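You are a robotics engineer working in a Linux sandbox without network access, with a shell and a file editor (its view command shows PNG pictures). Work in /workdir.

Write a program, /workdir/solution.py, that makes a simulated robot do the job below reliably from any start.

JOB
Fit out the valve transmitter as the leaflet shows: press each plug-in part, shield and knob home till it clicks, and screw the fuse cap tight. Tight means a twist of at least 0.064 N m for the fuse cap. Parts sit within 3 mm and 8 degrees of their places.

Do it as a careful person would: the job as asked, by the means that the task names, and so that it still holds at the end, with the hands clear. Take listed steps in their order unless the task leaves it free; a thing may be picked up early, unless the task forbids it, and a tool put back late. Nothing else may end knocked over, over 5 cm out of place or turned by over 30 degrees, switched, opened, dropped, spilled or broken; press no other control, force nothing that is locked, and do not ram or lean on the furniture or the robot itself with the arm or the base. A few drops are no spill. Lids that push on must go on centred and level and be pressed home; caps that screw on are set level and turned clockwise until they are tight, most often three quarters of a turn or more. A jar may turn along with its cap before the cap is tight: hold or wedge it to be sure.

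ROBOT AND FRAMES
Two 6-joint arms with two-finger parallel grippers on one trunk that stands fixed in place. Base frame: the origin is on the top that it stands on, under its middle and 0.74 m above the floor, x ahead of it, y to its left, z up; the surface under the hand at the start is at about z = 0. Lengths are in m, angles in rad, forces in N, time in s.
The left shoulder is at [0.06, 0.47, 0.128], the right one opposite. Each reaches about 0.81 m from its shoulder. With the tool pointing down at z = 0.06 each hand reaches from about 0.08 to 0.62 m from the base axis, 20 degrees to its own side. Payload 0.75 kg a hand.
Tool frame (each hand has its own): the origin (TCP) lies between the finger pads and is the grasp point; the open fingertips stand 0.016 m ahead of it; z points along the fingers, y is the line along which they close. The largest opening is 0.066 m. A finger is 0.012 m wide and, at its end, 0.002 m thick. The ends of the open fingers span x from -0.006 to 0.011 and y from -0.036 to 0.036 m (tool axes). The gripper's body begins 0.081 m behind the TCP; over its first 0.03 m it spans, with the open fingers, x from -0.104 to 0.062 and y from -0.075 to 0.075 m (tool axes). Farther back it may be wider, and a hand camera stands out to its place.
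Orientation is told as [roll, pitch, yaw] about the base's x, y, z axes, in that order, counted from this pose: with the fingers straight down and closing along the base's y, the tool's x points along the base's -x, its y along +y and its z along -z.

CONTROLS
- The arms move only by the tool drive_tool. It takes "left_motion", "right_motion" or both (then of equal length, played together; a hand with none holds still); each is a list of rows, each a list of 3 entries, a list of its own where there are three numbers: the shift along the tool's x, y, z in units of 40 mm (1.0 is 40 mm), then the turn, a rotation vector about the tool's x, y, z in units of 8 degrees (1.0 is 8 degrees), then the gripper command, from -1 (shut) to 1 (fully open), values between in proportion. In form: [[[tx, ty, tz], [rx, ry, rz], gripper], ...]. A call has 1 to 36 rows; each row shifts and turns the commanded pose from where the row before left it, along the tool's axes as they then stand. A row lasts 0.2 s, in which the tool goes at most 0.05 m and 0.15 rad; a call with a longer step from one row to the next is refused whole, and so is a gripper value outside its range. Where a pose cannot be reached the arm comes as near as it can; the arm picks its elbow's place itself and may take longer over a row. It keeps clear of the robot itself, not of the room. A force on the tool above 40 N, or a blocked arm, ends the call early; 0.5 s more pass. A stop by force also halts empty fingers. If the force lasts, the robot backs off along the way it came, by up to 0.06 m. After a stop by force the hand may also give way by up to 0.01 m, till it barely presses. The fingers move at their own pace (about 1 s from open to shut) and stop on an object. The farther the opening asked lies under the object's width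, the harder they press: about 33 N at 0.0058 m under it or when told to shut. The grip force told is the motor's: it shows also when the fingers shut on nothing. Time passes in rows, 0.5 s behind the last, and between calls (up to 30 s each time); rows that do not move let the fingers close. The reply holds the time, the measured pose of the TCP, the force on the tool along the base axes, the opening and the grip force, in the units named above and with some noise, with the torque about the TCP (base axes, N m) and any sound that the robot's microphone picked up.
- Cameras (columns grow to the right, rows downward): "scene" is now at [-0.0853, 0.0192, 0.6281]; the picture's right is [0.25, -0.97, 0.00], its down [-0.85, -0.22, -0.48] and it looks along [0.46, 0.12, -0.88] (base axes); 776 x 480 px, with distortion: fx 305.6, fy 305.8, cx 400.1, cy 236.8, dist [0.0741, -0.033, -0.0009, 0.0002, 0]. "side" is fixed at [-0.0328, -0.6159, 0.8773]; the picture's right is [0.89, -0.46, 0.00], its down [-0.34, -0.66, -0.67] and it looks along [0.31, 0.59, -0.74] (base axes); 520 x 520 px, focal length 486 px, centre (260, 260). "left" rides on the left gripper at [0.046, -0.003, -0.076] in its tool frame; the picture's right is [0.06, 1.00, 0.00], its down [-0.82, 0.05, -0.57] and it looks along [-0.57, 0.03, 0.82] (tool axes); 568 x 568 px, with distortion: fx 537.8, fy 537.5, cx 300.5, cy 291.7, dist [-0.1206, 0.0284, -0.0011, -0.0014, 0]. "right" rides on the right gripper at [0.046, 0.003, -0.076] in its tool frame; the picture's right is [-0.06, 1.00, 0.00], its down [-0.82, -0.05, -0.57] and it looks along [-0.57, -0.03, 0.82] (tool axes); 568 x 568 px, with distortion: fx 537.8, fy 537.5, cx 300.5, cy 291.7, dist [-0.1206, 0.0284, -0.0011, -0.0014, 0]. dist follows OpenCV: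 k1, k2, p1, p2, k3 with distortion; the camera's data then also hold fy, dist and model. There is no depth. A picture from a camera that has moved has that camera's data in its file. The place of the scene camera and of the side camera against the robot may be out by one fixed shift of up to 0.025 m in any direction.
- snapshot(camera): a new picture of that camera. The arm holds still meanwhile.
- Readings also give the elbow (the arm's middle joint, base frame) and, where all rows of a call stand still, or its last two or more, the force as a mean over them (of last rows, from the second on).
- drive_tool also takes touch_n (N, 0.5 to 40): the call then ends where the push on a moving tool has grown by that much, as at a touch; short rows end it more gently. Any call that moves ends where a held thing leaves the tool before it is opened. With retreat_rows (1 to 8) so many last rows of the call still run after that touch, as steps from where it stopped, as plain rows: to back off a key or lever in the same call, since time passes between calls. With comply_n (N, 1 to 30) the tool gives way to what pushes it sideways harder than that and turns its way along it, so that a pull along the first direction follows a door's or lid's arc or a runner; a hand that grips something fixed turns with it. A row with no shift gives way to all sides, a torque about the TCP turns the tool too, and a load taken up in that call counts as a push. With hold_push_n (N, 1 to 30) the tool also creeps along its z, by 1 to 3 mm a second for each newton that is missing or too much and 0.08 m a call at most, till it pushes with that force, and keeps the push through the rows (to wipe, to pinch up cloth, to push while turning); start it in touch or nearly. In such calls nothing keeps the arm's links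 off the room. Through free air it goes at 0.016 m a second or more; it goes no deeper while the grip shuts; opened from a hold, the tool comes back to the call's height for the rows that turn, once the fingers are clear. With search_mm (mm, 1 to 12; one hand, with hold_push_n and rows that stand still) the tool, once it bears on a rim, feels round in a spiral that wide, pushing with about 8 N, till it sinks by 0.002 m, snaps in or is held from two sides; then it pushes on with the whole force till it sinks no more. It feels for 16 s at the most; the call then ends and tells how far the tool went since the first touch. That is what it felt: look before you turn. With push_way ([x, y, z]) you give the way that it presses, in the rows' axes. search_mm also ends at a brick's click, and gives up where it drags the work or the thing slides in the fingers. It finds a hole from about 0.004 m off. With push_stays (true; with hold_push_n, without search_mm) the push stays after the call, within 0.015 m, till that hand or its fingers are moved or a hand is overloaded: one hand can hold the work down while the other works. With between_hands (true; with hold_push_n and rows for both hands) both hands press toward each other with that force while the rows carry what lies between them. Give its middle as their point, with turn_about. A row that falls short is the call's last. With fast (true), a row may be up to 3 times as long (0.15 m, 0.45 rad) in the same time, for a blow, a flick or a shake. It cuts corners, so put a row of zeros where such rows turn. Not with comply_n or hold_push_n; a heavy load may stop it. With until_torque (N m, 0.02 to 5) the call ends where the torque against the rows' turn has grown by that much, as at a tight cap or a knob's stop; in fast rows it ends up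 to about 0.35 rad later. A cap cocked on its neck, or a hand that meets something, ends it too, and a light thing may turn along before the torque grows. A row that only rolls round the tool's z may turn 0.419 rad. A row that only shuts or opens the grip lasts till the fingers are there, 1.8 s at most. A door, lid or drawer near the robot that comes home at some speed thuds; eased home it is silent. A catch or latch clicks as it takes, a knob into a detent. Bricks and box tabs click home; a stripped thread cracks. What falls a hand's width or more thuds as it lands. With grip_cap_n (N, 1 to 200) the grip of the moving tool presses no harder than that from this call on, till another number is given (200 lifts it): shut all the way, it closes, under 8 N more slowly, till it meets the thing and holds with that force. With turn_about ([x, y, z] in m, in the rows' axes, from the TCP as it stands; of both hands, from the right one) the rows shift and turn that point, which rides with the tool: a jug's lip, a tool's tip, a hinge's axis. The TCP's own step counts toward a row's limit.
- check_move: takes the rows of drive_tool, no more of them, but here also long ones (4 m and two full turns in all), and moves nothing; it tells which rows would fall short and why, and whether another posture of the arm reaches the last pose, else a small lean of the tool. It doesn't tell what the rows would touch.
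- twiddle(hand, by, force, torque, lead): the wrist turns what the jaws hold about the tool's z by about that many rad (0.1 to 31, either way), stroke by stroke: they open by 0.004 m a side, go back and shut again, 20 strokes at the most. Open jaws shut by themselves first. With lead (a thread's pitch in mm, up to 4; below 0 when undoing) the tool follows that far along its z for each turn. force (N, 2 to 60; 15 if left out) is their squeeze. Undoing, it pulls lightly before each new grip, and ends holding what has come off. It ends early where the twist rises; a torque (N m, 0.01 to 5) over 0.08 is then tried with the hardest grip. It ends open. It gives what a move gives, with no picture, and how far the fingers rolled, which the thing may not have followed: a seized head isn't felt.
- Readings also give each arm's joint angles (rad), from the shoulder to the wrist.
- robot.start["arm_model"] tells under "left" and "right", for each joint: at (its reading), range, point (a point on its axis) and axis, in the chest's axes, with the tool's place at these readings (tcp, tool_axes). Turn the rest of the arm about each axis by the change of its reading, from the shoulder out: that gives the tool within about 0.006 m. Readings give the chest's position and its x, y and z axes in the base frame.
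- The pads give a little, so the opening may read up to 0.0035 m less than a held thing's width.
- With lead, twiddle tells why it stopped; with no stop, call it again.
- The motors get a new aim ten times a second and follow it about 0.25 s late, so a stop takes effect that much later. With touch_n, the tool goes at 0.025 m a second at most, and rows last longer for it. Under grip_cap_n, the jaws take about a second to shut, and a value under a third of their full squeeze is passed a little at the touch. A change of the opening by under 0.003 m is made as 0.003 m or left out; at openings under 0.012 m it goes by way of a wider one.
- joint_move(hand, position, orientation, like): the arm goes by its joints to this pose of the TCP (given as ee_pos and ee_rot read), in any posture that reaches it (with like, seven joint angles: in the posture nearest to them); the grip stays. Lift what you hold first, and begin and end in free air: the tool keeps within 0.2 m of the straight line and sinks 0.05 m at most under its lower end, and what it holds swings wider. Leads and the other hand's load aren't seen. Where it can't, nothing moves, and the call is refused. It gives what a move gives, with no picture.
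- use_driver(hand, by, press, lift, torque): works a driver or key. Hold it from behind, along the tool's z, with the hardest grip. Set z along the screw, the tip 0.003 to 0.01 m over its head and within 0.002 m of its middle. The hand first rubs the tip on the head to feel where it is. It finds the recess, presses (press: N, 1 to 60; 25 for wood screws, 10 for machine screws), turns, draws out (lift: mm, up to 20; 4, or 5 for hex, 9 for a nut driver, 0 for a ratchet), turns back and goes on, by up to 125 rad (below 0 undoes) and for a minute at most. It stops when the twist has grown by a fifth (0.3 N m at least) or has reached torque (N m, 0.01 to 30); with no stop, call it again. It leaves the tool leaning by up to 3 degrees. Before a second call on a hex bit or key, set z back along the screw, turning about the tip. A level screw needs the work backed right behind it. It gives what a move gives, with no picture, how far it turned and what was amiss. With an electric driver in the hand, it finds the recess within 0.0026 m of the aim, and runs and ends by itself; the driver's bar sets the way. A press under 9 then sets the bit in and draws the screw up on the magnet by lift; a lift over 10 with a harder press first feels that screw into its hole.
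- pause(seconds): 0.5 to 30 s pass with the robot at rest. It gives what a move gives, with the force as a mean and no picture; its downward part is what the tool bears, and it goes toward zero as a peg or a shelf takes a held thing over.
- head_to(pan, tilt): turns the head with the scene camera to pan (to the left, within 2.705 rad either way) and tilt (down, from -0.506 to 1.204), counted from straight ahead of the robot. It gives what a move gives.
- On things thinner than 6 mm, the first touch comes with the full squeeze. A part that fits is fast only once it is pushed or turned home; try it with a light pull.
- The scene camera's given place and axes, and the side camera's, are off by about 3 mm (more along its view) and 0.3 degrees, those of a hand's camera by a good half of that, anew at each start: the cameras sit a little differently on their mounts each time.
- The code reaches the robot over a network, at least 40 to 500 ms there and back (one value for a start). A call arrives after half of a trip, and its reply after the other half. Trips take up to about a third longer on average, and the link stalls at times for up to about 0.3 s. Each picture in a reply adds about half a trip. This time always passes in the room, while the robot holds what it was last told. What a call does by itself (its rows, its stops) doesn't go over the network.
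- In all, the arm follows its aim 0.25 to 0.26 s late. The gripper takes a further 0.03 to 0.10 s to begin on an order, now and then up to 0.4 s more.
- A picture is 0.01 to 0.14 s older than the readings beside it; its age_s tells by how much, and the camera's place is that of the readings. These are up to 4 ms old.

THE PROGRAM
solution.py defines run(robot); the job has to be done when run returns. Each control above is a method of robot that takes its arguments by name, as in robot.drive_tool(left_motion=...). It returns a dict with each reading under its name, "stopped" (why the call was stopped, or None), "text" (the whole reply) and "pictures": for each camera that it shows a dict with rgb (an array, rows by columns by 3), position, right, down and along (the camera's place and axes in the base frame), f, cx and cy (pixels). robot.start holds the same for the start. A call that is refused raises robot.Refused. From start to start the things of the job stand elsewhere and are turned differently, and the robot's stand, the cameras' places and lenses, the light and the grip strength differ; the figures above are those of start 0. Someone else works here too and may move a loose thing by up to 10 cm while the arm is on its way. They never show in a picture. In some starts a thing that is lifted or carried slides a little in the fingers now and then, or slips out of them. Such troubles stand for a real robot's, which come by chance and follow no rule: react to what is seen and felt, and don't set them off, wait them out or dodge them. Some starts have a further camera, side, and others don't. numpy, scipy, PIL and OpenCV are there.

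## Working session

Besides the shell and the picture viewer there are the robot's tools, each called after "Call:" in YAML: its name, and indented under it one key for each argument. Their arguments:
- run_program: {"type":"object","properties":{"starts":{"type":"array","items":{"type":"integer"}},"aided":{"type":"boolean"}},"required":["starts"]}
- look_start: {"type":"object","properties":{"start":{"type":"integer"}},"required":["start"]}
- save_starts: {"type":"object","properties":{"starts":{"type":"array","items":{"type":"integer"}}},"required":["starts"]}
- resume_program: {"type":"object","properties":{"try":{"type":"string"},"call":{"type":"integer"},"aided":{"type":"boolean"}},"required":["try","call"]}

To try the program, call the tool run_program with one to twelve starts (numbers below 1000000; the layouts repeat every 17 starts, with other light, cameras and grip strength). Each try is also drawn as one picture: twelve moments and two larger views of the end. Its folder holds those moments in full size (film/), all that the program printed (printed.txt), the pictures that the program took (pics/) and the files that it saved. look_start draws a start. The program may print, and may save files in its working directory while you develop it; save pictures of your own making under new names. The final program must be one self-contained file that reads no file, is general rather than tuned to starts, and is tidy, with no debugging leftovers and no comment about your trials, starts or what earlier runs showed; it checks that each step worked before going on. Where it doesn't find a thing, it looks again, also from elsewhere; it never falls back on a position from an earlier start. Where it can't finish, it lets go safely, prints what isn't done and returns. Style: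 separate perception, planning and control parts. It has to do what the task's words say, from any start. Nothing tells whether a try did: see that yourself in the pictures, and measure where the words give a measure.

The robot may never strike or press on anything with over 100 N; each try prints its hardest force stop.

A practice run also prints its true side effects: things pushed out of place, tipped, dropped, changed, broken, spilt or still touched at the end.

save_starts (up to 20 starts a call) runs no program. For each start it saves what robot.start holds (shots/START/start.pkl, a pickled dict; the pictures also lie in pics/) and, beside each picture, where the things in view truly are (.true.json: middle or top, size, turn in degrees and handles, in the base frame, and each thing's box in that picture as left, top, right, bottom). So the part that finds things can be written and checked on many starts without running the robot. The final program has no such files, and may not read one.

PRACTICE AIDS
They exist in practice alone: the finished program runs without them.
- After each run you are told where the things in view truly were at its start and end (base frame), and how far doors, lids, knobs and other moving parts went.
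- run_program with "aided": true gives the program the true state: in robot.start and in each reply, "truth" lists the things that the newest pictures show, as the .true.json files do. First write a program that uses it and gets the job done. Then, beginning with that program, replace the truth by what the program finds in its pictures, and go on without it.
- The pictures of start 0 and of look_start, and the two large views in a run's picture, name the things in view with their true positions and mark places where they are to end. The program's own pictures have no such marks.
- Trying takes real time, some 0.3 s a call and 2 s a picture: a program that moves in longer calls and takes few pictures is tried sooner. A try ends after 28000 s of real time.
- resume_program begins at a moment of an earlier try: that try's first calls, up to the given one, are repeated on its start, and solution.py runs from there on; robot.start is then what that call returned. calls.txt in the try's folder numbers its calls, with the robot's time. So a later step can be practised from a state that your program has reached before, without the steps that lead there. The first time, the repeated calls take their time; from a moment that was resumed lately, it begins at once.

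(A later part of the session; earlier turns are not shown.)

```bash
cd /workdir && wc -l src/* && ls dev | head -150 && ls dev/resume.txt
```

```text
   121 src/a_geometry.py
   131 src/b_robot.py
    99 src/c_outline.py
   103 src/d_chassis.py
   233 src/e_parts.py
   199 src/f_vision.py
   129 src/h_calibration.py
   328 src/i_detect.py
   110 src/j_hold.py
    82 src/k_bench.py
   164 src/m_paths.py
   100 src/n_views.py
   182 src/o_grasps.py
   268 src/p_routes.py
   184 src/r_arm.py
   199 src/t_crew.py
   353 src/u_handle.py
    76 src/v_cap.py
   107 src/w_job.py
  3168 total
__pycache__
ba.py
build.py
cal1.py
chas.py
crop.py
data.py
dg.sh
e1.py
e2.py
e3.py
edge.py
errs.py
held.py
job.py
kin.py
lib.py
m.py
mont.py
pics.py
rec.py
sinks.py
st.py
state.py
sub.py
t1.py
t10.py
t11.py
t12.py
t13.py
t14.py
t15.py
t16.py
t17.py
t18.py
t19.py
t2.py
t20.py
t21.py
t22.py
t23.py
t24.py
t25.py
t26.py
t27.py
t28.py
t29.py
t3.py
t30.py
t31.py
t32.py
t33.py
t34.py
t35.py
t4.py
t40.py
t41.py
t42.py
t43.py
t44.py
t45.py
t46.py
t47.py
t48.py
t49.py
t5.py
t50.py
t51.py
t52.py
t53.py
t54.py
t6.py
t7.py
t8.py
t9.py
truth.py
v.py
why.py
x1.py
x10.py
x11.py
x12.py
x13.py
x14.py
x2.py
x3.py
x4.py
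x5.py
x6.py
x7.py
x8.py
x9.pyls: cannot access 'dev/resume.txt': No such file or directory
```

```bash
cd /workdir && cat src/j_hold.py src/u_handle.py
```

```text
# ======================================================================
# Perception: how a part sits in the fingers
# ======================================================================

IN_HAND = (0.0012, 0.0012, 0.0005, 0.01, 0.01, 0.02)
HAND_SLACK = np.array([0.0001] * 3 + [0.0005] * 3)
SLIDES = np.stack(np.meshgrid(*[np.arange(-12, 12.1, 0.5) * MM] * 2), -1).reshape(-1, 2)
TWISTS = np.arange(-12, 12.1, 1.5) * DEG


def finger_plane(tool):
    """A frame between the pads, in whose x-y plane a held part can slide."""
    return tool @ shift(z=0.007) @ spin(X, np.pi / 2)


def squeezed(kind, held):
    """A part's pose in the tool frame once the pads have squared it up and brought it to the middle."""
    centre = (held @ (0, 0, inverse(held)[Z, 3], 1))[:3]
    if kind.is_round:
        held = aligned(held, Z, unit(held[:3, Z] * (1, 0, 1)), centre)
    else:
        across = np.abs(held[Y, :3]).argmax()
        held = aligned(held, across, np.array([0, np.sign(held[Y, across]), 0]), centre)
    return shift(y=-centre[Y]) @ held


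class FineEdges:
    """For eight directions, how far edges stand out from those round them, in the straightened picture at half size."""

    def __init__(self, picture):
        tones, blocked = (cv2.undistort(image, picture.lens, picture.distortion)
                          for image in (picture.tones, picture.blocked.astype(np.uint8)))
        tones = cv2.resize(tones, None, fx=0.5, fy=0.5, interpolation=cv2.INTER_AREA)
        gx, gy = cv2.Sobel(tones, -1, 1, 0) / 8, cv2.Sobel(tones, -1, 0, 1) / 8
        maps = []
        for angle in np.arange(8) * np.pi / 8:
            c, s = np.float32(np.cos(angle)), np.float32(np.sin(angle))
            ends = [(round(4 + way * c), round(4 + way * s)) for way in (-3, 3)]
            stroke = cv2.line(np.zeros((9, 9), np.float32), *ends, 1.0)
            across = np.linalg.norm(cv2.filter2D(c * gy - s * gx, -1, stroke / stroke.sum()), axis=2)
            edge = np.maximum(across - 1.2 * cv2.blur(np.linalg.norm(c * gx + s * gy, axis=2), (3, 3)), 0)
            edge /= edge + 4
            maps.append(cv2.GaussianBlur(edge, (0, 0), 0.7) - cv2.GaussianBlur(edge, (0, 0), 3))
        self.maps = np.array(maps) * np.pad(blocked[6:-6:2, 6:-6:2] == 0, 3)
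        self.focal, self.centre = picture.lens[0, 0] / 2, picture.lens[:2, 2] / 2 - 0.25

    def on_part(self, kind, view):
        """The clearest edges on a part at a pose in the camera's frame: points on it, directions and weights."""
        strengths = self.maps.max(0)
        rows, columns = np.nonzero(strengths > 0.08)
        rays = np.c_[(np.c_[columns, rows] - self.centre) / self.focal, np.ones(len(rows))]
        depth, nearest, least = (np.full(len(rays), 0.02) for _ in range(3))
        for _ in range(30):
            distance = np.min([solid.distance(rays * depth[:, None]) for solid in part_solids(kind, view)], axis=0)
            nearest, least = np.where(distance < least, depth, nearest), np.minimum(distance, least)
            depth = depth + np.clip(distance, 0, 0.02) / 1.2
        strengths, ways = strengths[rows, columns], self.maps.argmax(0)[rows, columns]
        kept = np.flatnonzero(least < 0.0007)
        kept = kept[np.argsort(-strengths[kept])]
        kept = kept[np.sort(np.unique(np.c_[rows, columns][kept] // 3, axis=0, return_index=True)[1])][:350]
        weights = strengths[kept] / np.sqrt(np.bincount(ways[kept], strengths[kept], 8)[ways[kept]] + 1)
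        return move_points(inverse(view), rays[kept] * nearest[kept, None]), ways[kept], weights / (weights.sum() + 0.5)

    def match(self, points, ways, weights):
        """How well each set of points (m, n, 3) in the camera's frame lies on edges that run the given ways."""
        cells = points[..., :2] * (np.float32(self.focal) / points[..., 2:]) + np.float32(self.centre + 0.5)
        cells = np.clip(cells, 0, self.maps.shape[1] - 1).astype(np.int32)
        return self.maps[ways, cells[..., 1], cells[..., 0]] @ weights


class Hold:
    """A part's pose in the tool frame, followed from picture to picture by the edges that it showed last."""

    def __init__(self, kind, picture, tool, guesses):
        self.kind = kind
        fits = [self.fit(picture, tool, tool @ squeezed(kind, guess)) for guess in guesses]
        self.adopt(picture, FineEdges(picture), tool, max(fits, key=lambda fit: fit[1])[0])

    def fit(self, picture, tool, guess):
        prior = pose_prior(self.kind, guess, finger_plane(tool), IN_HAND)
        pose = fit_views([picture], self.kind.outline, guess, prior, (2, 1.4, 1), (), HAND_SLACK)[1][0]
        evidence = mean_evidence(picture, self.kind.outline, pose)
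        trace("   in hand", evidence, to_vector(inverse(guess) @ pose) * 1e3)
        return pose if evidence > LEAST_EVIDENCE else guess, evidence

    def adopt(self, picture, edges, tool, pose):
        self.pose = inverse(tool) @ pose
        points, _, tangents = edge_samples(picture, self.kind.outline, pose)
        self.outline = points, direction_bins(tangents), np.full(len(points), 1 / (len(points) + 15))
        self.imprint = edges.on_part(self.kind, inverse(picture.pose) @ pose)

    def follow(self, picture, tool, was_pushed):
        """Takes in a new picture, in which the part may have slid or twisted; the more likely so after a push."""
        edges, plane, into = FineEdges(picture), finger_plane(tool), inverse(picture.pose)
        twisted = plane @ spin(Z, TWISTS) @ inverse(plane) @ tool @ self.pose
        slides = np.float32(SLIDES @ (into @ plane)[:3, :2].T)[:, None]
        outline, imprint = (np.array([edges.match(np.float32(seen) + slides, ways, weights)
                                      for seen in move_points(into @ twisted, points)])
                            for points, ways, weights in (self.outline, self.imprint))
        far, unmoved = np.linalg.norm(SLIDES, axis=1) / MM, (len(TWISTS) // 2, len(SLIDES) // 2)
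        outline[unmoved] = outline[unmoved[0], far < 1.2].max()     # the last fit may have been a little off
        scores = outline + imprint
        doubts = 0.012 * np.abs(TWISTS[:, None]) / DEG + 0.004 * far + (0.1 if was_pushed else 0.3)
        doubts[unmoved] = 0
        twist, slide = np.unravel_index((scores / max(scores.max(), 0.2) - doubts).argmax(), scores.shape)
        trace("   slide", TWISTS[twist] / DEG, SLIDES[slide] * 1e3, scores[twist, slide], scores[unmoved], scores.max(), "down", -tool[2, [0, 2]])
        guess = shift(*plane[:3, :2] @ SLIDES[slide]) @ twisted[twist]
        self.adopt(picture, edges, tool, self.fit(picture, tool, guess)[0])


# ======================================================================
# Control: taking a part up and putting it down
# ======================================================================

FULL_GRIP = 200
FORCE_STEP, RIM_FORCE, HOME_FORCE, PRESS_FORCE = 3, 15, 24, 36
GIVE = 0.4      # the share of a sideways miss that is left to the socket's guidance at each step
# Where to aim, try by try, while a part lands on its rim: along the way that it can slide in the fingers.
AIMS = np.array([0, 0, 2, -2, 4, -4]) * MM


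def press_home(crew, planner, part):
    """Presses on top of a part that stands in its seat; says whether it clicked."""
    side, tool = planner.pressing(part) or (None, None)
    if side is None:
        return False
    arm, above = crew.arms[side], shift(z=0.025) @ tool
    crew.park(OTHER_SIDE[side])
    crew.travel(side, arm.kinematics.joints(above))
    arm.open_to(PRESSES[part.kind.name][1] * MM)
    arm.relax()
    arm.go_straight(shift(z=0.007) @ tool, 0.15, True)
    arm.settle(shift(z=0.007) @ tool, np.array([0, 0, FINGER[0, 0]]))
    arm.go_straight(shift(z=0.001) @ tool, 0.11)
    trace("   press", side, tool[:3, :3] * 100)
    clicks, force, height = arm.clicks, 0, arm.miss(tool, np.zeros(3))[Z]
    while arm.clicks <= clicks and force <= PRESS_FORCE and height > -0.008:
        if arm.push(shift(z=height - 0.0015) @ tool, part.pose[:3, 3], force):
            break
        before, height = height, arm.miss(tool, np.zeros(3))[Z]
        trace("   press", force, arm.miss(tool, np.zeros(3)) * 1e3, np.array(arm.reply[side + "_force"]))
        force += 2 * FORCE_STEP * (before - height < 0.001)
    arm.ease_off()
    arm.go_straight(above, 0.25)
    return arm.clicks > clicks


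def nudge_part(crew, planner, nudge):
    """Pushes a part along the table and looks where it has got to."""
    arm, hover = crew.arms[nudge.side], shift(z=0.012) @ nudge.tool
    planner.setbacks.append((nudge.side, nudge.tool))
    crew.park(OTHER_SIDE[nudge.side])
    arm.open_to(nudge.opening)
    crew.travel(nudge.side, arm.kinematics.joints(shift(z=0.03) @ nudge.tool))
    arm.relax()
    arm.go_straight(hover, 0.2, True)
    arm.settle(hover, tries=3)
    for step in (0 * nudge.run, nudge.run) if is_near(arm.tool, hover, 0.004, 0.05) else ():
        if arm.go_straight(shift(*step) @ nudge.tool, 0.11):
            break
        trace("   nudge", arm.miss(nudge.tool, np.zeros(3)) * 1e3, np.array(arm.reply[nudge.side + "_force"]))
    share = np.clip(arm.miss(nudge.tool, np.zeros(3))[:3] @ nudge.run / NUDGE_LENGTH ** 2 - 0.2, 0, 1)
    arm.go_straight(shift(z=0.03) @ arm.tool, 0.2)
    nudge.part.pose = shift(*share * nudge.run) @ nudge.part.pose
    crew.examine(nudge.part)


class Handling:
    """Carries out one move."""

    def __init__(self, crew, planner, move):
        self.crew, self.bench, self.planner, self.move = crew, crew.bench, planner, move
        self.side, self.arm, self.part, self.kind = move.side, crew.arms[move.side], move.part, move.part.kind
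        self.hold, self.earlier_clicks = None, crew.unexplained_clicks()

    def carry_out(self):
        try:
            tool = self.find_grasp()
            if tool is not None:
                self.take(tool)
                self.deliver()
        except Trouble:
            self.back_out()
            raise

    def fail(self, tool, reason):
        self.planner.setbacks.append((self.side, tool))
        raise Trouble(reason % self.kind.name)

    def go(self, tool, load=NO_LOAD, without=()):
        goal = self.arm.kinematics.joints(tool)
        if np.isnan(goal).any():
            raise Trouble("the %s arm does not reach" % self.side)
        self.crew.travel(self.side, goal, load, without)

    def rise(self, height, pace=0.3):
        self.arm.go_straight(shift(z=height) @ self.arm.tool, pace)

    # ---- taking up

    def last_look(self, screens):
        """A picture of the part from just before the grasp, or else from elsewhere; in a list."""
        move, expected = self.move, self.move.start.pose
        view = view_before_grasp(self.crew.space(self.side, (), 0.0), self.bench.calibration.mounts[self.side],
                                 expected @ move.grasp, move.start.rise, self.part.middle, move.start.opening)
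        if view:
            posture, opening = view
            self.crew.park(OTHER_SIDE[self.side])
            self.arm.open_to(min(self.arm.opening, opening))
            try:
                self.crew.travel(self.side, posture)
            except Trouble:
                self.fail(expected @ move.grasp, "there is no way to the %s")
            self.arm.open_to(opening)
            picture = self.crew.snap(self.side)
            if len(edge_samples(picture, self.kind.outline, expected, screens)[0]) >= 25:
                return [picture]
        return self.crew.look_closely(self.part.middle, UP, screens)

    def find_grasp(self):
        """Gives the tool pose for the grasp, or None if the part is not as the plan took it to be."""
        move, part, expected = self.move, self.part, self.move.start.pose
        screens, part.pose = self.bench.screens_round(part), expected
        pictures = self.last_look(screens)
        if not pictures:
            self.fail(expected @ move.grasp, "there is no view of the %s")
        pose, evidence = track(pictures[0], part, screens)
        score = likeness(self.kind, pictures, [pose], screens)
        trace("   before grasp", evidence, score, to_vector(inverse(expected) @ pose) * 1e3)
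        trace("PIC", "pre", pictures, [(self.kind.outline, pose)])
        is_clear = evidence > LEAST_EVIDENCE and score > LEAST_SCORE / 2
        if is_clear:
            part.pose = pose if part.posture == "racked" else slid_to(part, pose)
        if is_clear and part.posture == "lying" and part.certainty < 1:
            is_clear = right_way_round(part, pictures, screens)[1] > -0.08
        if not is_clear:
            self.crew.examine(part, pictures)
            if part not in self.bench.parts:
                return None
            pose = pose if is_near(pose, part.pose, 0.0025, 0.05) else part.pose
        return pose @ move.grasp if is_near(expected @ move.grasp, pose @ move.grasp, 0.004, 0.09) else None

    def take(self, tool):
        arm, start = self.arm, self.move.start
        self.crew.park(OTHER_SIDE[self.side])
        above = start.raised(tool)
        arm.open_to(min(arm.opening, start.opening))
        try:
            if not is_near(arm.tool, above, 0.008, 0.15):
                self.go(above)
        except Trouble:
            self.fail(tool, "there is no way to the %s")
        arm.open_to(start.opening)
        arm.relax()
        for height, pace in ((max(start.rise - 0.009, 0.014), 0.3), (0.014, 0.2), (0.005, 0.15), (0.0, 0.1)):
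            station = start.raised(tool, height)
            stopped = arm.go_straight(station, pace, height > 0.02)
            if height > 0.02:
                arm.settle(station, tolerance=0.0012, tries=3)
            if stopped or arm.miss(station, np.zeros(3))[Z] > 0.0035:
                arm.go_straight(above, 0.3)
                self.fail(tool, "the fingers do not get down to the %s")
        arm.settle(tool, tolerance=0.0013, tries=2)
        before = arm.tool
        arm.set_grip(0, grip_cap_n=FULL_GRIP)
        trace("   shut", arm.opening * 1e3, self.move.width * 1e3, (before - tool)[:3, 3] * 1e3, (arm.tool - tool)[:3, 3] * 1e3)
        if not self.move.width - 0.0045 < arm.opening < self.move.width + 0.002:
            arm.set_grip(start.opening)
            arm.go_straight(above, 0.3)
            self.fail(tool, "the fingers have missed the %s")
        guesses = [inverse(self.move.grasp @ inverse(tool) @ moment) for moment in (before, arm.tool)]
        picture = self.crew.snap(self.side)
        self.hold, self.part.seat = Hold(self.kind, picture, arm.tool, guesses), None
        trace("PIC", "ref", [picture], [(self.kind.outline, self.held_pose)])
        if start.way[:2].any():
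            self.rise(0.006, 0.15)
        arm.go_straight(above, 0.25)
        self.check_hold()

    @property
    def held_pose(self):
        return self.arm.tool @ self.hold.pose

    def is_holding(self):
        return self.hold is not None and self.arm.opening > self.move.width - 0.0055

    def has_clicked(self):
        return self.crew.unexplained_clicks() > self.earlier_clicks

    def check_hold(self, was_pushed=False):
        """Sees how the part sits in the fingers now; gives the picture."""
        if not self.is_holding():
            raise Trouble("the %s has slipped out of the fingers" % self.kind.name)
        picture = self.crew.snap(self.side)
        self.hold.follow(picture, self.arm.tool, was_pushed)
        trace("PIC", "held", [picture], [(self.kind.outline, self.held_pose)])
        return picture

    # ---- putting down

    def tool_over(self, pose, height):
        return shift(z=height) @ pose @ inverse(self.hold.pose)

    def height_over(self, pose):
        return self.held_pose[Z, 3] - pose[Z, 3]

    def head_for(self, places):
        """Plans anew, for the best of the places that the present hold suits, or else for the table."""
        grasp = inverse(self.hold.pose)
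        move = self.planner.redirect(self.move, grasp, places) or self.planner.way_to_table(self.move, grasp)
        if move is None:
            raise Trouble("there is nowhere to put the %s" % self.kind.name)
        self.move = move

    def bring_over(self, was_pushed=False):
        """Carries the part to above its place; gives the picture taken there."""
        picture = None
        for _ in range(5):
            if not is_near(self.move.grasp, inverse(self.hold.pose), 0.003, 0.07):
                trace("   ADAPT", to_vector(inverse(self.move.grasp) @ inverse(self.hold.pose)) * 1e3)
                self.head_for([self.move.place])
            elif picture:
                return picture
            end, lift = self.move.end.pose, self.move.place.lift
            try:
                self.go(self.tool_over(end, lift + 0.016 if lift else LEAST_RISE),
                        part_balls(self.kind, self.hold.pose), [self.part])
            except Trouble:
                if self.is_holding():
                    self.fail(self.tool_over(end, 0), "the %s does not get to its place")
            picture = self.check_hold(was_pushed and picture is None)
        raise Trouble("the %s keeps sliding in the fingers" % self.kind.name)

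    def deliver(self):
        misses, outcome = 0, None
        while misses < len(AIMS):
            picture = self.bring_over(outcome is not None)
            place, target = self.move.place, self.move.end.pose
            self.arm.relax()
            if not place.lift:
                return self.set_down(target)
            aside = AIMS[misses] * unit(np.cross(self.arm.tool[:3, Y], UP))
            aim = shift(*aside) @ self.chassis_error(picture) @ target
            outcome = self.lower_in(aim, place, RIM_FORCE + FORCE_STEP * (misses > 0))
            trace("   OUTCOME", outcome, target[:3, 3] * 1e3)
            if outcome == "home":
                return self.let_go(target, place.posture, place.seat)
            if outcome == "silent":
                self.part.misfits[place.seat] += 1
                others = self.planner.seats_for(self.part)
                if place.seat in others:
                    return self.press_in(target, place.seat)
                self.hold.pose = inverse(self.arm.tool) @ shift(z=-min(self.height_over(target), 0)) @ self.held_pose
                self.head_for([self.planner.seat_place(seat) for seat in others])
            misses = {"blocked": misses + 1, "stopped short": misses + 3, "silent": 0}[outcome]
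            self.rise(place.lift + 0.016 - self.height_over(target), 0.2)
        self.part.certainty = 0
        self.fail(self.tool_over(self.move.end.pose, 0), "the %s does not go in")

    def chassis_error(self, picture):
        """By how much the chassis shows away from where it is thought to be, round the place."""
        screens = [(part.kind.outline, part.pose) for part in self.bench.parts if part.seat]
        screens.append((self.kind.outline, self.held_pose))
        chassis, target = self.bench.chassis, self.move.end.pose
        fit = fit_outline(picture, CHASSIS_OUTLINE, chassis, [0.0007] * 3 + [0.002] * 3, (3, 2, 1.5, 1), screens)
        error = (fit.pose @ inverse(chassis) @ target - target)[:2, 3]
        trace("   chassis", error * 1e3, fit.agreement, fit.count)
        sound = self.move.place.seat and fit.count > 100 and fit.agreement > 0.6 and np.linalg.norm(error) < 0.002
        return shift(*error) if sound else np.eye(4)

    def set_down(self, target):
        for height, pace in ((0.02, 0.3), (0.008, 0.2), (0.0, 0.1)):
            stopped = self.arm.go_straight(self.tool_over(target, height), pace, height > 0.01)
            if stopped or self.height_over(target) > max(height + 0.004, 0.007):
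                self.rise(LEAST_RISE - height)
                self.fail(self.tool_over(target, 0), "something is under the %s")
        miss = (self.held_pose - target)[:2, 3]
        resting = shift(*miss, -target[Z, 3] + resting_pose(self.kind, self.move.place.posture)[Z, 3]) @ target
        self.arm.ease_off()
        self.let_go(resting, self.move.place.posture)

    def lower_to_rim(self, target, rim, lift):
        """Brings the part down to just over the rim that it has to pass; says whether it got there."""
        for height in np.linspace(rim, lift, int((lift - rim) / 0.011) + 1)[::-1] + 0.003:
            tool = self.tool_over(target, height)
            if self.arm.go_straight(tool, 0.15, True) or self.height_over(target) > height + 0.007:
                return False
            self.arm.settle(tool, self.hold.pose[:3, 3], tries=5 if height < rim + 0.004 else 1)
            if self.height_over(target) > height + 0.004:
                return False
        trace("   hover", to_vector(inverse(target) @ self.held_pose) * 1e3)
        return True

    def lower_in(self, target, place, rim_force):
        """Lowers the part into its socket or hole, and pushes if it is to click.

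        The outcome is "home", "stopped short" of the rim, "blocked" at it, or "silent": down, but without its click.
        """
        arm, seat = self.arm, place.seat
        rim = seat.depth if seat else place.lift - self.kind.pins * MM
        if not self.lower_to_rim(target, rim, place.lift):
            return "stopped short"
        clicks = bool(seat and seat.clicks)
        enough, home_force = 0.0015, HOME_FORCE + FORCE_STEP * self.part.misfits[seat]
        if self.kind.name.endswith("crystal"):
            rim_force -= 2 * FORCE_STEP     # more would twist it in the fingers
        if self.kind.name == "cooler":
            # It is let go as soon as it is on its valve, which a hand leaning on it would lever out of its socket.
            enough, rim_force = rim - 0.0035, 0
        force, height, is_down, aim = 0, self.height_over(target), False, target
        while force <= (home_force if is_down else rim_force) and height > (-0.012 if clicks else enough):
            if force == 0 and height > enough + 0.001 * clicks + 0.0005:
                step = 0.006 if height > rim else 0.009
                arm.go_straight(self.tool_over(aim, max(height - step, enough - 0.0015 * (not clicks))), 0.11)
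            else:
                arm.push(self.tool_over(aim, height - 0.0015), aim[:3, 3], force)
            before, height = height, self.height_over(target)
            trace("   sink", force, to_vector(inverse(target) @ self.held_pose) * 1e3, np.array(arm.reply[self.side + "_force"]))
            slides = is_down and force > RIM_FORCE and before - height > 0.0015
            is_down = clicks and height < rim - 0.003
            if slides or not self.is_holding() or is_down and self.has_clicked():
                break
            force += FORCE_STEP * (before - height < 0.001)
            if height < rim:
                aim = shift(*GIVE * (self.held_pose - aim)[:2, 3]) @ aim
        arm.ease_off()
        if self.has_clicked() if clicks else height < enough + 0.001:
            return "home"
        return "silent" if is_down else "blocked"

    def press_in(self, pose, seat):
        """Leaves the part in its seat and presses on its top, which takes more force than a grip can pass on."""
        self.let_go(pose, "racked", seat)
        if self.has_clicked() or press_home(self.crew, self.planner, self.part):
            self.part.posture = "fitted"
        else:
            self.part.certainty = 0

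    def let_go(self, pose, posture, seat=None):
        self.arm.set_grip(self.move.end.opening)
        self.hold = None
        self.part.pose, self.part.posture, self.part.seat = pose, posture, seat
        self.rise(self.move.end.rise)
        trace("   let go")

    def back_out(self):
        """After trouble: puts down what the hand still holds, or notes where it was lost."""
        if self.hold is None:
            return
        for _ in range(3):
            if not self.is_holding():
                break
            try:
                self.head_for([])
                self.bring_over()
                return self.set_down(self.move.end.pose)
            except Trouble:
                continue
        self.bench.lose(self.part, self.arm.tool[:3, 3])
        self.arm.set_grip(self.move.width + 0.008)
        self.rise(0.02)
```

```bash
cd /workdir && cat src/t_crew.py src/w_job.py src/k_bench.py
```

```text
# ======================================================================
# Control: moving about and looking
# ======================================================================

TRAVEL_HEIGHT = 0.026


class Trouble(Exception):
    """A step did not work out."""


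class Crew:
    """Both arms, with their cameras, at the bench."""

    def __init__(self, robot):
        self.robot = robot
        self.bench = Bench()
        self.arms = {side: Arm(robot, side) for side in SIDES}
        self.last_pictures = {}

    def space(self, side, without=(), height=None, other_q=None):
        """An arm's free space; unless told otherwise it keeps above whatever may lie on the table unseen."""
        arm, other = self.arms[side], self.arms[OTHER_SIDE[side]]
        if height is None:
            height = TRAVEL_HEIGHT if self.bench.surveyed else UNKNOWN_HEIGHT
        return FreeSpace(arm.kinematics, arm.offsets, height, self.bench.solids(without), other.q if other_q is None else other_q)

    def travel(self, side, goal, load=NO_LOAD, without=()):
        arm = self.arms[side]
        opening = arm.opening
        for _ in range(3):
            space = self.space(side, without)
            start = np.clip(arm.q, space.low + 0.002, space.high - 0.002)
            corners = PathFinder(space, start, goal, arm.opening, load).find()
            if corners is None:
                raise Trouble("no free way for the %s arm" % side)
            stopped = arm.follow(np.concatenate([joint_line(a, b) for a, b in zip(corners, corners[1:])]))
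            trace("travel", side, len(corners), stopped, (arm.q - goal) * 1e3)
            if len(load) and arm.opening < opening - 0.004:
                raise Trouble("the %s hand has lost its load" % side)
            if not stopped and np.abs(arm.q - goal).max() < 0.04:
                return
            arm.relax()
        raise Trouble("the %s arm does not get through" % side)

    def park(self, side):
        if joint_distance(self.arms[side].q, PARKED[side]) > 0.15:
            self.travel(side, PARKED[side])

    def snap(self, side):
        arm = self.arms[side]
        picture = Picture(self.robot.snapshot(camera=side)["pictures"][side], side, arm.read_q, arm.opening)
        self.bench.calibration.place(picture)
        self.bench.note_table_colour(picture)
        self.last_pictures[side] = picture
        return picture

    def tour(self, side, postures):
        """Takes a picture in each of the postures that the arm gets to."""
        pictures = []
        for q in nearest_first(self.arms[side].q, postures):
            try:
                self.park(OTHER_SIDE[side])
                self.travel(side, q)
                self.arms[side].open_to(FULL_OPENING)
                pictures.append(self.snap(side))
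            except Trouble:
                continue
        return pictures

    def head_picture(self, pan, tilt):
        self.robot.head_to(pan=pan, tilt=tilt)
        return Picture(self.robot.snapshot(camera="scene")["pictures"]["scene"])

    def find_fixtures(self):
        """Finds the chassis and the leaflet with the head's camera."""
        mounts = {side: inverse(arm.read_pose) @ camera_pose(self.robot.start["pictures"][side])
                  for side, arm in self.arms.items()}
        for side, arm in self.arms.items():
            arm.relax()
            self.park(side)
        for pan, tilt in ((0.04, 0.85), (0.25, 0.95), (-0.2, 0.75), (0.0, 1.05)):
            picture = self.head_picture(pan, tilt)
            chassis = find_chassis(picture)
            if chassis is None:
                continue
            anchor_head_picture(picture, chassis)
            leaflet = find_leaflet(picture, chassis)
            if leaflet is not None:
                self.bench.calibration, self.bench.leaflet = Calibration(mounts, chassis), leaflet
                return
        raise Trouble("the transmitter and its leaflet are not to be seen")

    def calibrate(self):
        """Looks at the chassis from many sides to learn where the hands really are; gives the pictures."""
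        bench, pictures, lacking = self.bench, [], SIDES
        leaflet_from_chassis = inverse(bench.chassis) @ bench.leaflet
        for _ in range(3):
            for side in lacking:
                taken = [PARKED[side]] + [picture.read_q for picture in pictures if picture.side == side]
                self.park(OTHER_SIDE[side])
                views = calibration_views(self.space(side), bench.calibration.mounts[side], bench.chassis, 9, taken)
                pictures += self.tour(side, views)
            agreeing = bench.calibration.learn(pictures)
            trace("calibration", agreeing, to_vector(bench.chassis) * 1e3, bench.calibration.numbers[3:] * 1e3)
            lacking = [side for side in SIDES if agreeing[side] < 7]
            if not lacking:
                bench.leaflet = bench.chassis @ leaflet_from_chassis
                for side, arm in self.arms.items():
                    arm.offsets, arm.kinematics = bench.calibration.offsets[side], bench.calibration.kinematics[side]
                return pictures
        raise Trouble("the hand cameras do not agree on where the transmitter is")

    def scan(self, points, times, earlier=()):
        """Takes pictures from above until each of the points has been seen so many times."""
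        bench, views, sights = self.bench, [], []
        wanted = np.full(len(points), times)
        for picture in earlier:
            wanted -= in_sight(picture, picture.pose[None], points, bench.screens())[0]
        targets = np.unique(np.round(points[:, :2] / 0.08), axis=0) * 0.08
        cameras = np.concatenate([camera_ring((x, y, 0), (0.33,), (0, 20), 4, 6) for x, y in targets])
        for side in SIDES:
            space = self.space(side, (), UNKNOWN_HEIGHT, PARKED[OTHER_SIDE[side]])
            own = cameras[cameras[:, Y, 3] * np.sign(SHOULDER[side][Y]) > -0.05]
            poses, postures = reachable_views(space, bench.calibration.mounts[side], own)
            views += [(pose, (side, q)) for pose, q in zip(poses, postures)]
            lens = self.last_pictures[side]
            lens.opening = FULL_OPENING
            lens.block_fingers(bench.calibration.mounts[side])
            sights.append(in_sight(lens, poses, points, bench.screens()))
        chosen = covering_views(views, np.concatenate(sights), wanted, 8)
        order = sorted(SIDES, key=lambda side: -joint_distance(self.arms[side].q, PARKED[side]))
        return [picture for side in order for picture in self.tour(side, [q for s, q in chosen if s == side])]

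    def look_closely(self, point, direction, screens):
        """A close picture of a point from about a direction, in a list; empty if none can be had."""
        spaces = [self.space(side, (), UNKNOWN_HEIGHT, PARKED[OTHER_SIDE[side]]) for side in SIDES]
        postures = {side: arm.q for side, arm in self.arms.items()}
        view = close_view(spaces, self.bench.calibration.mounts, point, direction, screens, postures)
        return self.tour(view[0], [view[1]]) if view else []

    def examine(self, part, earlier=()):
        """Looks closely at a part from two sides, to see whether it is there and which end is its foot."""
        screens, pictures = self.bench.screens_round(part), list(earlier)
        ways = unit((part.middle - self.bench.chassis[:3, 3]) * (1, 1, 0)) if part.is_upright else part.pose[:3, Z]
        for height, way in ((-0.002, -1), ((part.kind.height + 2) * MM, 1)):
            end = part.middle if part.is_upright else (part.pose @ (0, 0, height, 1))[:3]
            direction = unit(way * ways + (0.8 if part.kind.name == "shield" else 2) * UP)
            pictures += self.look_closely(end, direction, screens)
        seen = relocate(part, pictures, screens)
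        if part.posture != "racked" and (part.posture != "standing" or part.kind.lies):
            seen = right_way_round(seen, pictures, screens)[0]
        trace("PIC", "examine", pictures, [(part.kind.outline, seen.pose), (part.kind.marks, seen.pose)])
        trace("   examine", part.kind.name, seen.score, len(pictures))
        if seen.score < LEAST_SCORE:
            self.bench.lose(part, part.middle)
            self.bench.phantoms.append(part)
        else:
            part.pose, part.posture, part.score, part.certainty = seen.pose, seen.posture, 1.0, 1.0

    def is_seated(self, part):
        """Looks whether a part stands where it should on the chassis."""
        screens, top = self.bench.screens_round(part), (part.pose @ (0, 0, part.kind.height * MM, 1))[:3]
        for bearing in (np.pi, 2.0, -2.0):
            pictures = self.look_closely(top, unit(spin(Z, bearing)[:3, X] + UP), screens)
            prior = pose_prior(part.kind, part.pose, part.pose, (0.001, 0.001, 0.002, 0.03, 0.03, 0.03))
            pose, seen = fit_views(pictures, part.kind.outline, part.pose, prior, (3, 2, 1.4, 1), screens)
            score = likeness(part.kind, pictures, seen, screens)
            trace("PIC", "seated", pictures, [(part.kind.outline, pose)])
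            trace("   seated", part.kind.name, score, to_vector(inverse(part.pose) @ pose) * 1e3)
            if score > LEAST_SCORE and is_near(part.pose, pose, 0.0028, 0.12):
                return True
        return False

    def unexplained_clicks(self):
        """How many more latches have been heard to take than there are parts known to be latched."""
        latched = sum(part.posture == "fitted" and part.seat.clicks for part in self.bench.parts)
        return sum(arm.clicks for arm in self.arms.values()) - latched

    def search(self, around=None, earlier=()):
        """Looks for the parts that are lacking near a point; without one, takes stock of the whole table afresh."""
        bench = self.bench
        points = bench.open_table(0.02)
        if around is None:
            bench.parts = [part for part in bench.parts if part.posture in ("fitted", "racked")]
            bench.surveyed = False
        else:
            points = points[np.linalg.norm((points - around)[:, :2], axis=1) < 0.17]
        pictures = list(earlier) + self.scan(points, 2, earlier)
        view = TopView(pictures, points.min(0)[:2] - 0.02, points.max(0)[:2] + 0.02, bench.screens(), bench.is_open)
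        for any_posture in (False, True) if earlier else (True,):
            bench.parts += find_parts(view, pictures, bench, any_posture)
        bench.surveyed = True
        for part in bench.loose_parts():
            if part.score < SURE_SCORE:
                self.examine(part)
        trace("search", around, len(pictures), dict(bench.lacking()), [(p.kind.name, p.posture, round(p.score, 2)) for p in bench.loose_parts()])


# ======================================================================
# The job
# ======================================================================

MOST_MOVES = 16
MOST_SEARCHES = 2


class Job:
    def __init__(self, robot):
        self.crew = Crew(robot)
        self.bench = self.crew.bench
        self.planner = Planner(self.bench)

    def survey(self):
        self.crew.find_fixtures()
        self.crew.search(earlier=self.crew.calibrate())

    def find(self, name):
        """Makes sure that the parts gone missing are found again, and that one of a kind is at hand."""
        bench = self.bench
        while bench.last_seen:
            self.crew.search(bench.last_seen.pop())
        for searches in itertools.count():
            if any(part.kind.name == name for part in bench.loose_parts()):
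                return
            if searches == MOST_SEARCHES:
                raise Trouble("no %s is to be found" % name)
            self.crew.search()
            bench.phantoms.clear()

    def fit_one(self, name):
        """Brings a part of a kind to a seat, moving it or others about as it takes."""
        searches = 0
        for _ in range(MOST_MOVES):
            self.find(name)
            for part in self.bench.loose_parts():
                if part.kind.name == name and part.certainty < 0.2 and part.posture != "racked":
                    self.crew.examine(part)
            if self.bench.last_seen:
                continue
            move = self.planner.next_move()
            if move is None:
                trace("NO MOVE")
                searches += 1
                if searches > MOST_SEARCHES:
                    break
                self.planner.setbacks.clear()
                self.crew.search()
                continue
            try:
                if isinstance(move, Nudge):
                    trace("DRAG", move.part.kind.name, move.side, move.run * 1e3, move.tool[:3] * 100)
                    nudge_part(self.crew, self.planner, move)
                else:
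                    trace("MOVE", move)
                    Handling(self.crew, self.planner, move).carry_out()
            except Trouble as trouble:
                trace("TROUBLE", trouble)
            part = move.part
            if part.posture == "fitted":
                # The other parts are heard or felt to go home.
                if name != "cooler" or self.crew.is_seated(part):
                    return part
                part.posture = "racked"
        raise Trouble("the %s could not be fitted" % name)

    def refasten(self, near):
        """Presses the parts round a seat home again if one of them has been heard to come loose."""
        fitted = [part for part in self.bench.parts if part.posture == "fitted" and part.kind.name in PRESSES]
        topmost = {(part.seat.x, part.seat.y): part for part in sorted(fitted, key=lambda part: part.middle[Z])}
        for part in sorted(topmost.values(), key=lambda part: np.hypot(part.seat.x - near.x, part.seat.y - near.y))[:4]:
            if self.crew.unexplained_clicks() < 0:
                trace("REFASTEN", part.kind.name)
                press_home(self.crew, self.planner, part)
        if self.crew.unexplained_clicks() < 0:
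            raise Trouble("a part near the %s has come loose" % near.kind)

    def fit_all(self):
        open_seats = self.planner.open_seats
        while open_seats:
            trace("STEP", self)
            part = self.fit_one(open_seats[0].kind)
            if part.kind.name == "fuse cap":
                tighten_cap(self.crew, part)
            self.refasten(part.seat)
            open_seats.remove(part.seat)

    def stand_down(self):
        for side in SIDES:
            try:
                self.crew.park(side)
            except Trouble as trouble:
                print("Stopped: %s." % trouble)


def run(robot):
    job = Job(robot)
    try:
        job.survey()
        job.fit_all()
    except (Trouble, robot.Refused) as trouble:
        print("Stopped: %s." % trouble)
        print("Not done: " + ", ".join(seat.kind for seat in job.planner.open_seats))
    job.stand_down()


# ======================================================================
# Perception: what is known of the bench
# ======================================================================

UNKNOWN_HEIGHT = 0.045
# Until the chassis and the leaflet are found, the arms stay out of everywhere that they may be.
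UNKNOWN_SOLIDS = [Solid.box(shift(), (0.17, 0.48), (-0.22, 0.25), (0, 0.115)),
                  Solid.box(shift(), (0.46, 0.9), (-0.32, 0.35), (0, 0.14)),
                  Solid.box(shift(), (0.52, 0.9), (-0.32, 0.35), (0, 0.29)),
                  Solid.box(shift(), (-1, 1), (0.585, 0.9), (0, 1)), Solid.box(shift(), (0.68, 1), (-1, 1), (0, 1))]


class Bench:
    def __init__(self):
        self.calibration = None
        self.leaflet = None
        self.surveyed = False
        self.parts = []
        self.last_seen = []     # near where parts have gone missing
        self.phantoms = []      # parts that a close look did not bear out
        self.table_colours = dict.fromkeys(SIDES, np.zeros(3))

    @property
    def chassis(self):
        return self.calibration.chassis

    def fixtures(self):
        if self.leaflet is None:
            return list(UNKNOWN_SOLIDS)
        return chassis_solids(self.chassis) + [leaflet_solid(self.leaflet)]

    def loose_parts(self):
        return [part for part in self.parts if part.posture != "fitted"]

    def solids(self, without=()):
        """Everything that is in an arm's way."""
        return self.fixtures() + [solid for part in self.parts if part not in without for solid in part.solids()]

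    def screens(self):
        return [(BULK_OUTLINE, self.chassis), (LEAFLET_OUTLINE, self.leaflet)]

    def screens_round(self, part):
        """All that may hide a part."""
        others = [(other.kind.outline, other.pose) for other in self.parts if other is not part]
        return self.screens() + [(CHASSIS_OUTLINE, self.chassis)] + others

    def lose(self, part, near):
        self.parts.remove(part)
        self.last_seen.append(near)

    def lacking(self):
        """How many parts of each kind have yet to be found."""
        return Counter(PART_COUNTS) - Counter(part.kind.name for part in self.parts)

    def is_open(self, points, margin=0.0):
        """Which points, just over the table, are clear of its fixtures."""
        on_table = (points - self.chassis[:3, 3]) @ self.chassis[:3, :2] / MM
        free = ((on_table > TABLE[0]) & (on_table < TABLE[1])).all(-1)
        in_leaflet = (points - self.leaflet[:3, 3]) @ self.leaflet[:3, :2] / MM
        free &= (in_leaflet[..., X] < -5) | (np.abs(in_leaflet[..., Y]) > LEAFLET_SIZE[1] / 2 + 10)
        bulk = [box_solid(self.chassis, corners) for corners in [FOOTPRINT] + RACKS]
        for solid in bulk + STAND_SOLIDS:
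            free &= solid.distance(points) > margin
        return free

    def open_table(self, spacing, margin=0.0):
        """A grid of points just over the table, where there are no fixtures."""
        x, y = np.meshgrid(*[np.arange(low * MM, high * MM, spacing) for low, high in zip(*TABLE)])
        points = move_points(self.chassis, np.c_[x.ravel(), y.ravel(), np.full(x.size, 0.01 - DECK_HEIGHT)])
        return points[self.is_open(points, margin) & (points[:, X] > -0.02)]

    def note_table_colour(self, picture):
        points = self.open_table(0.012, 0.004) * (1, 1, 0)
        pixels = picture.project(points)
        shows = picture.shows(pixels) & ((points - picture.pose[:3, 3]) @ picture.pose[:3, Z] > 0.03)
        shows[shows] = ~screened(points[shows], picture.pose[:3, 3], self.screens(), 0.003)
        if shows.sum() > 25:
            colours = colour_features(sample_image(picture.rgb, pixels[None, shows])[0])
            self.table_colours[picture.side] = np.median(colours, 0)
        picture.table = self.table_colours[picture.side]
```

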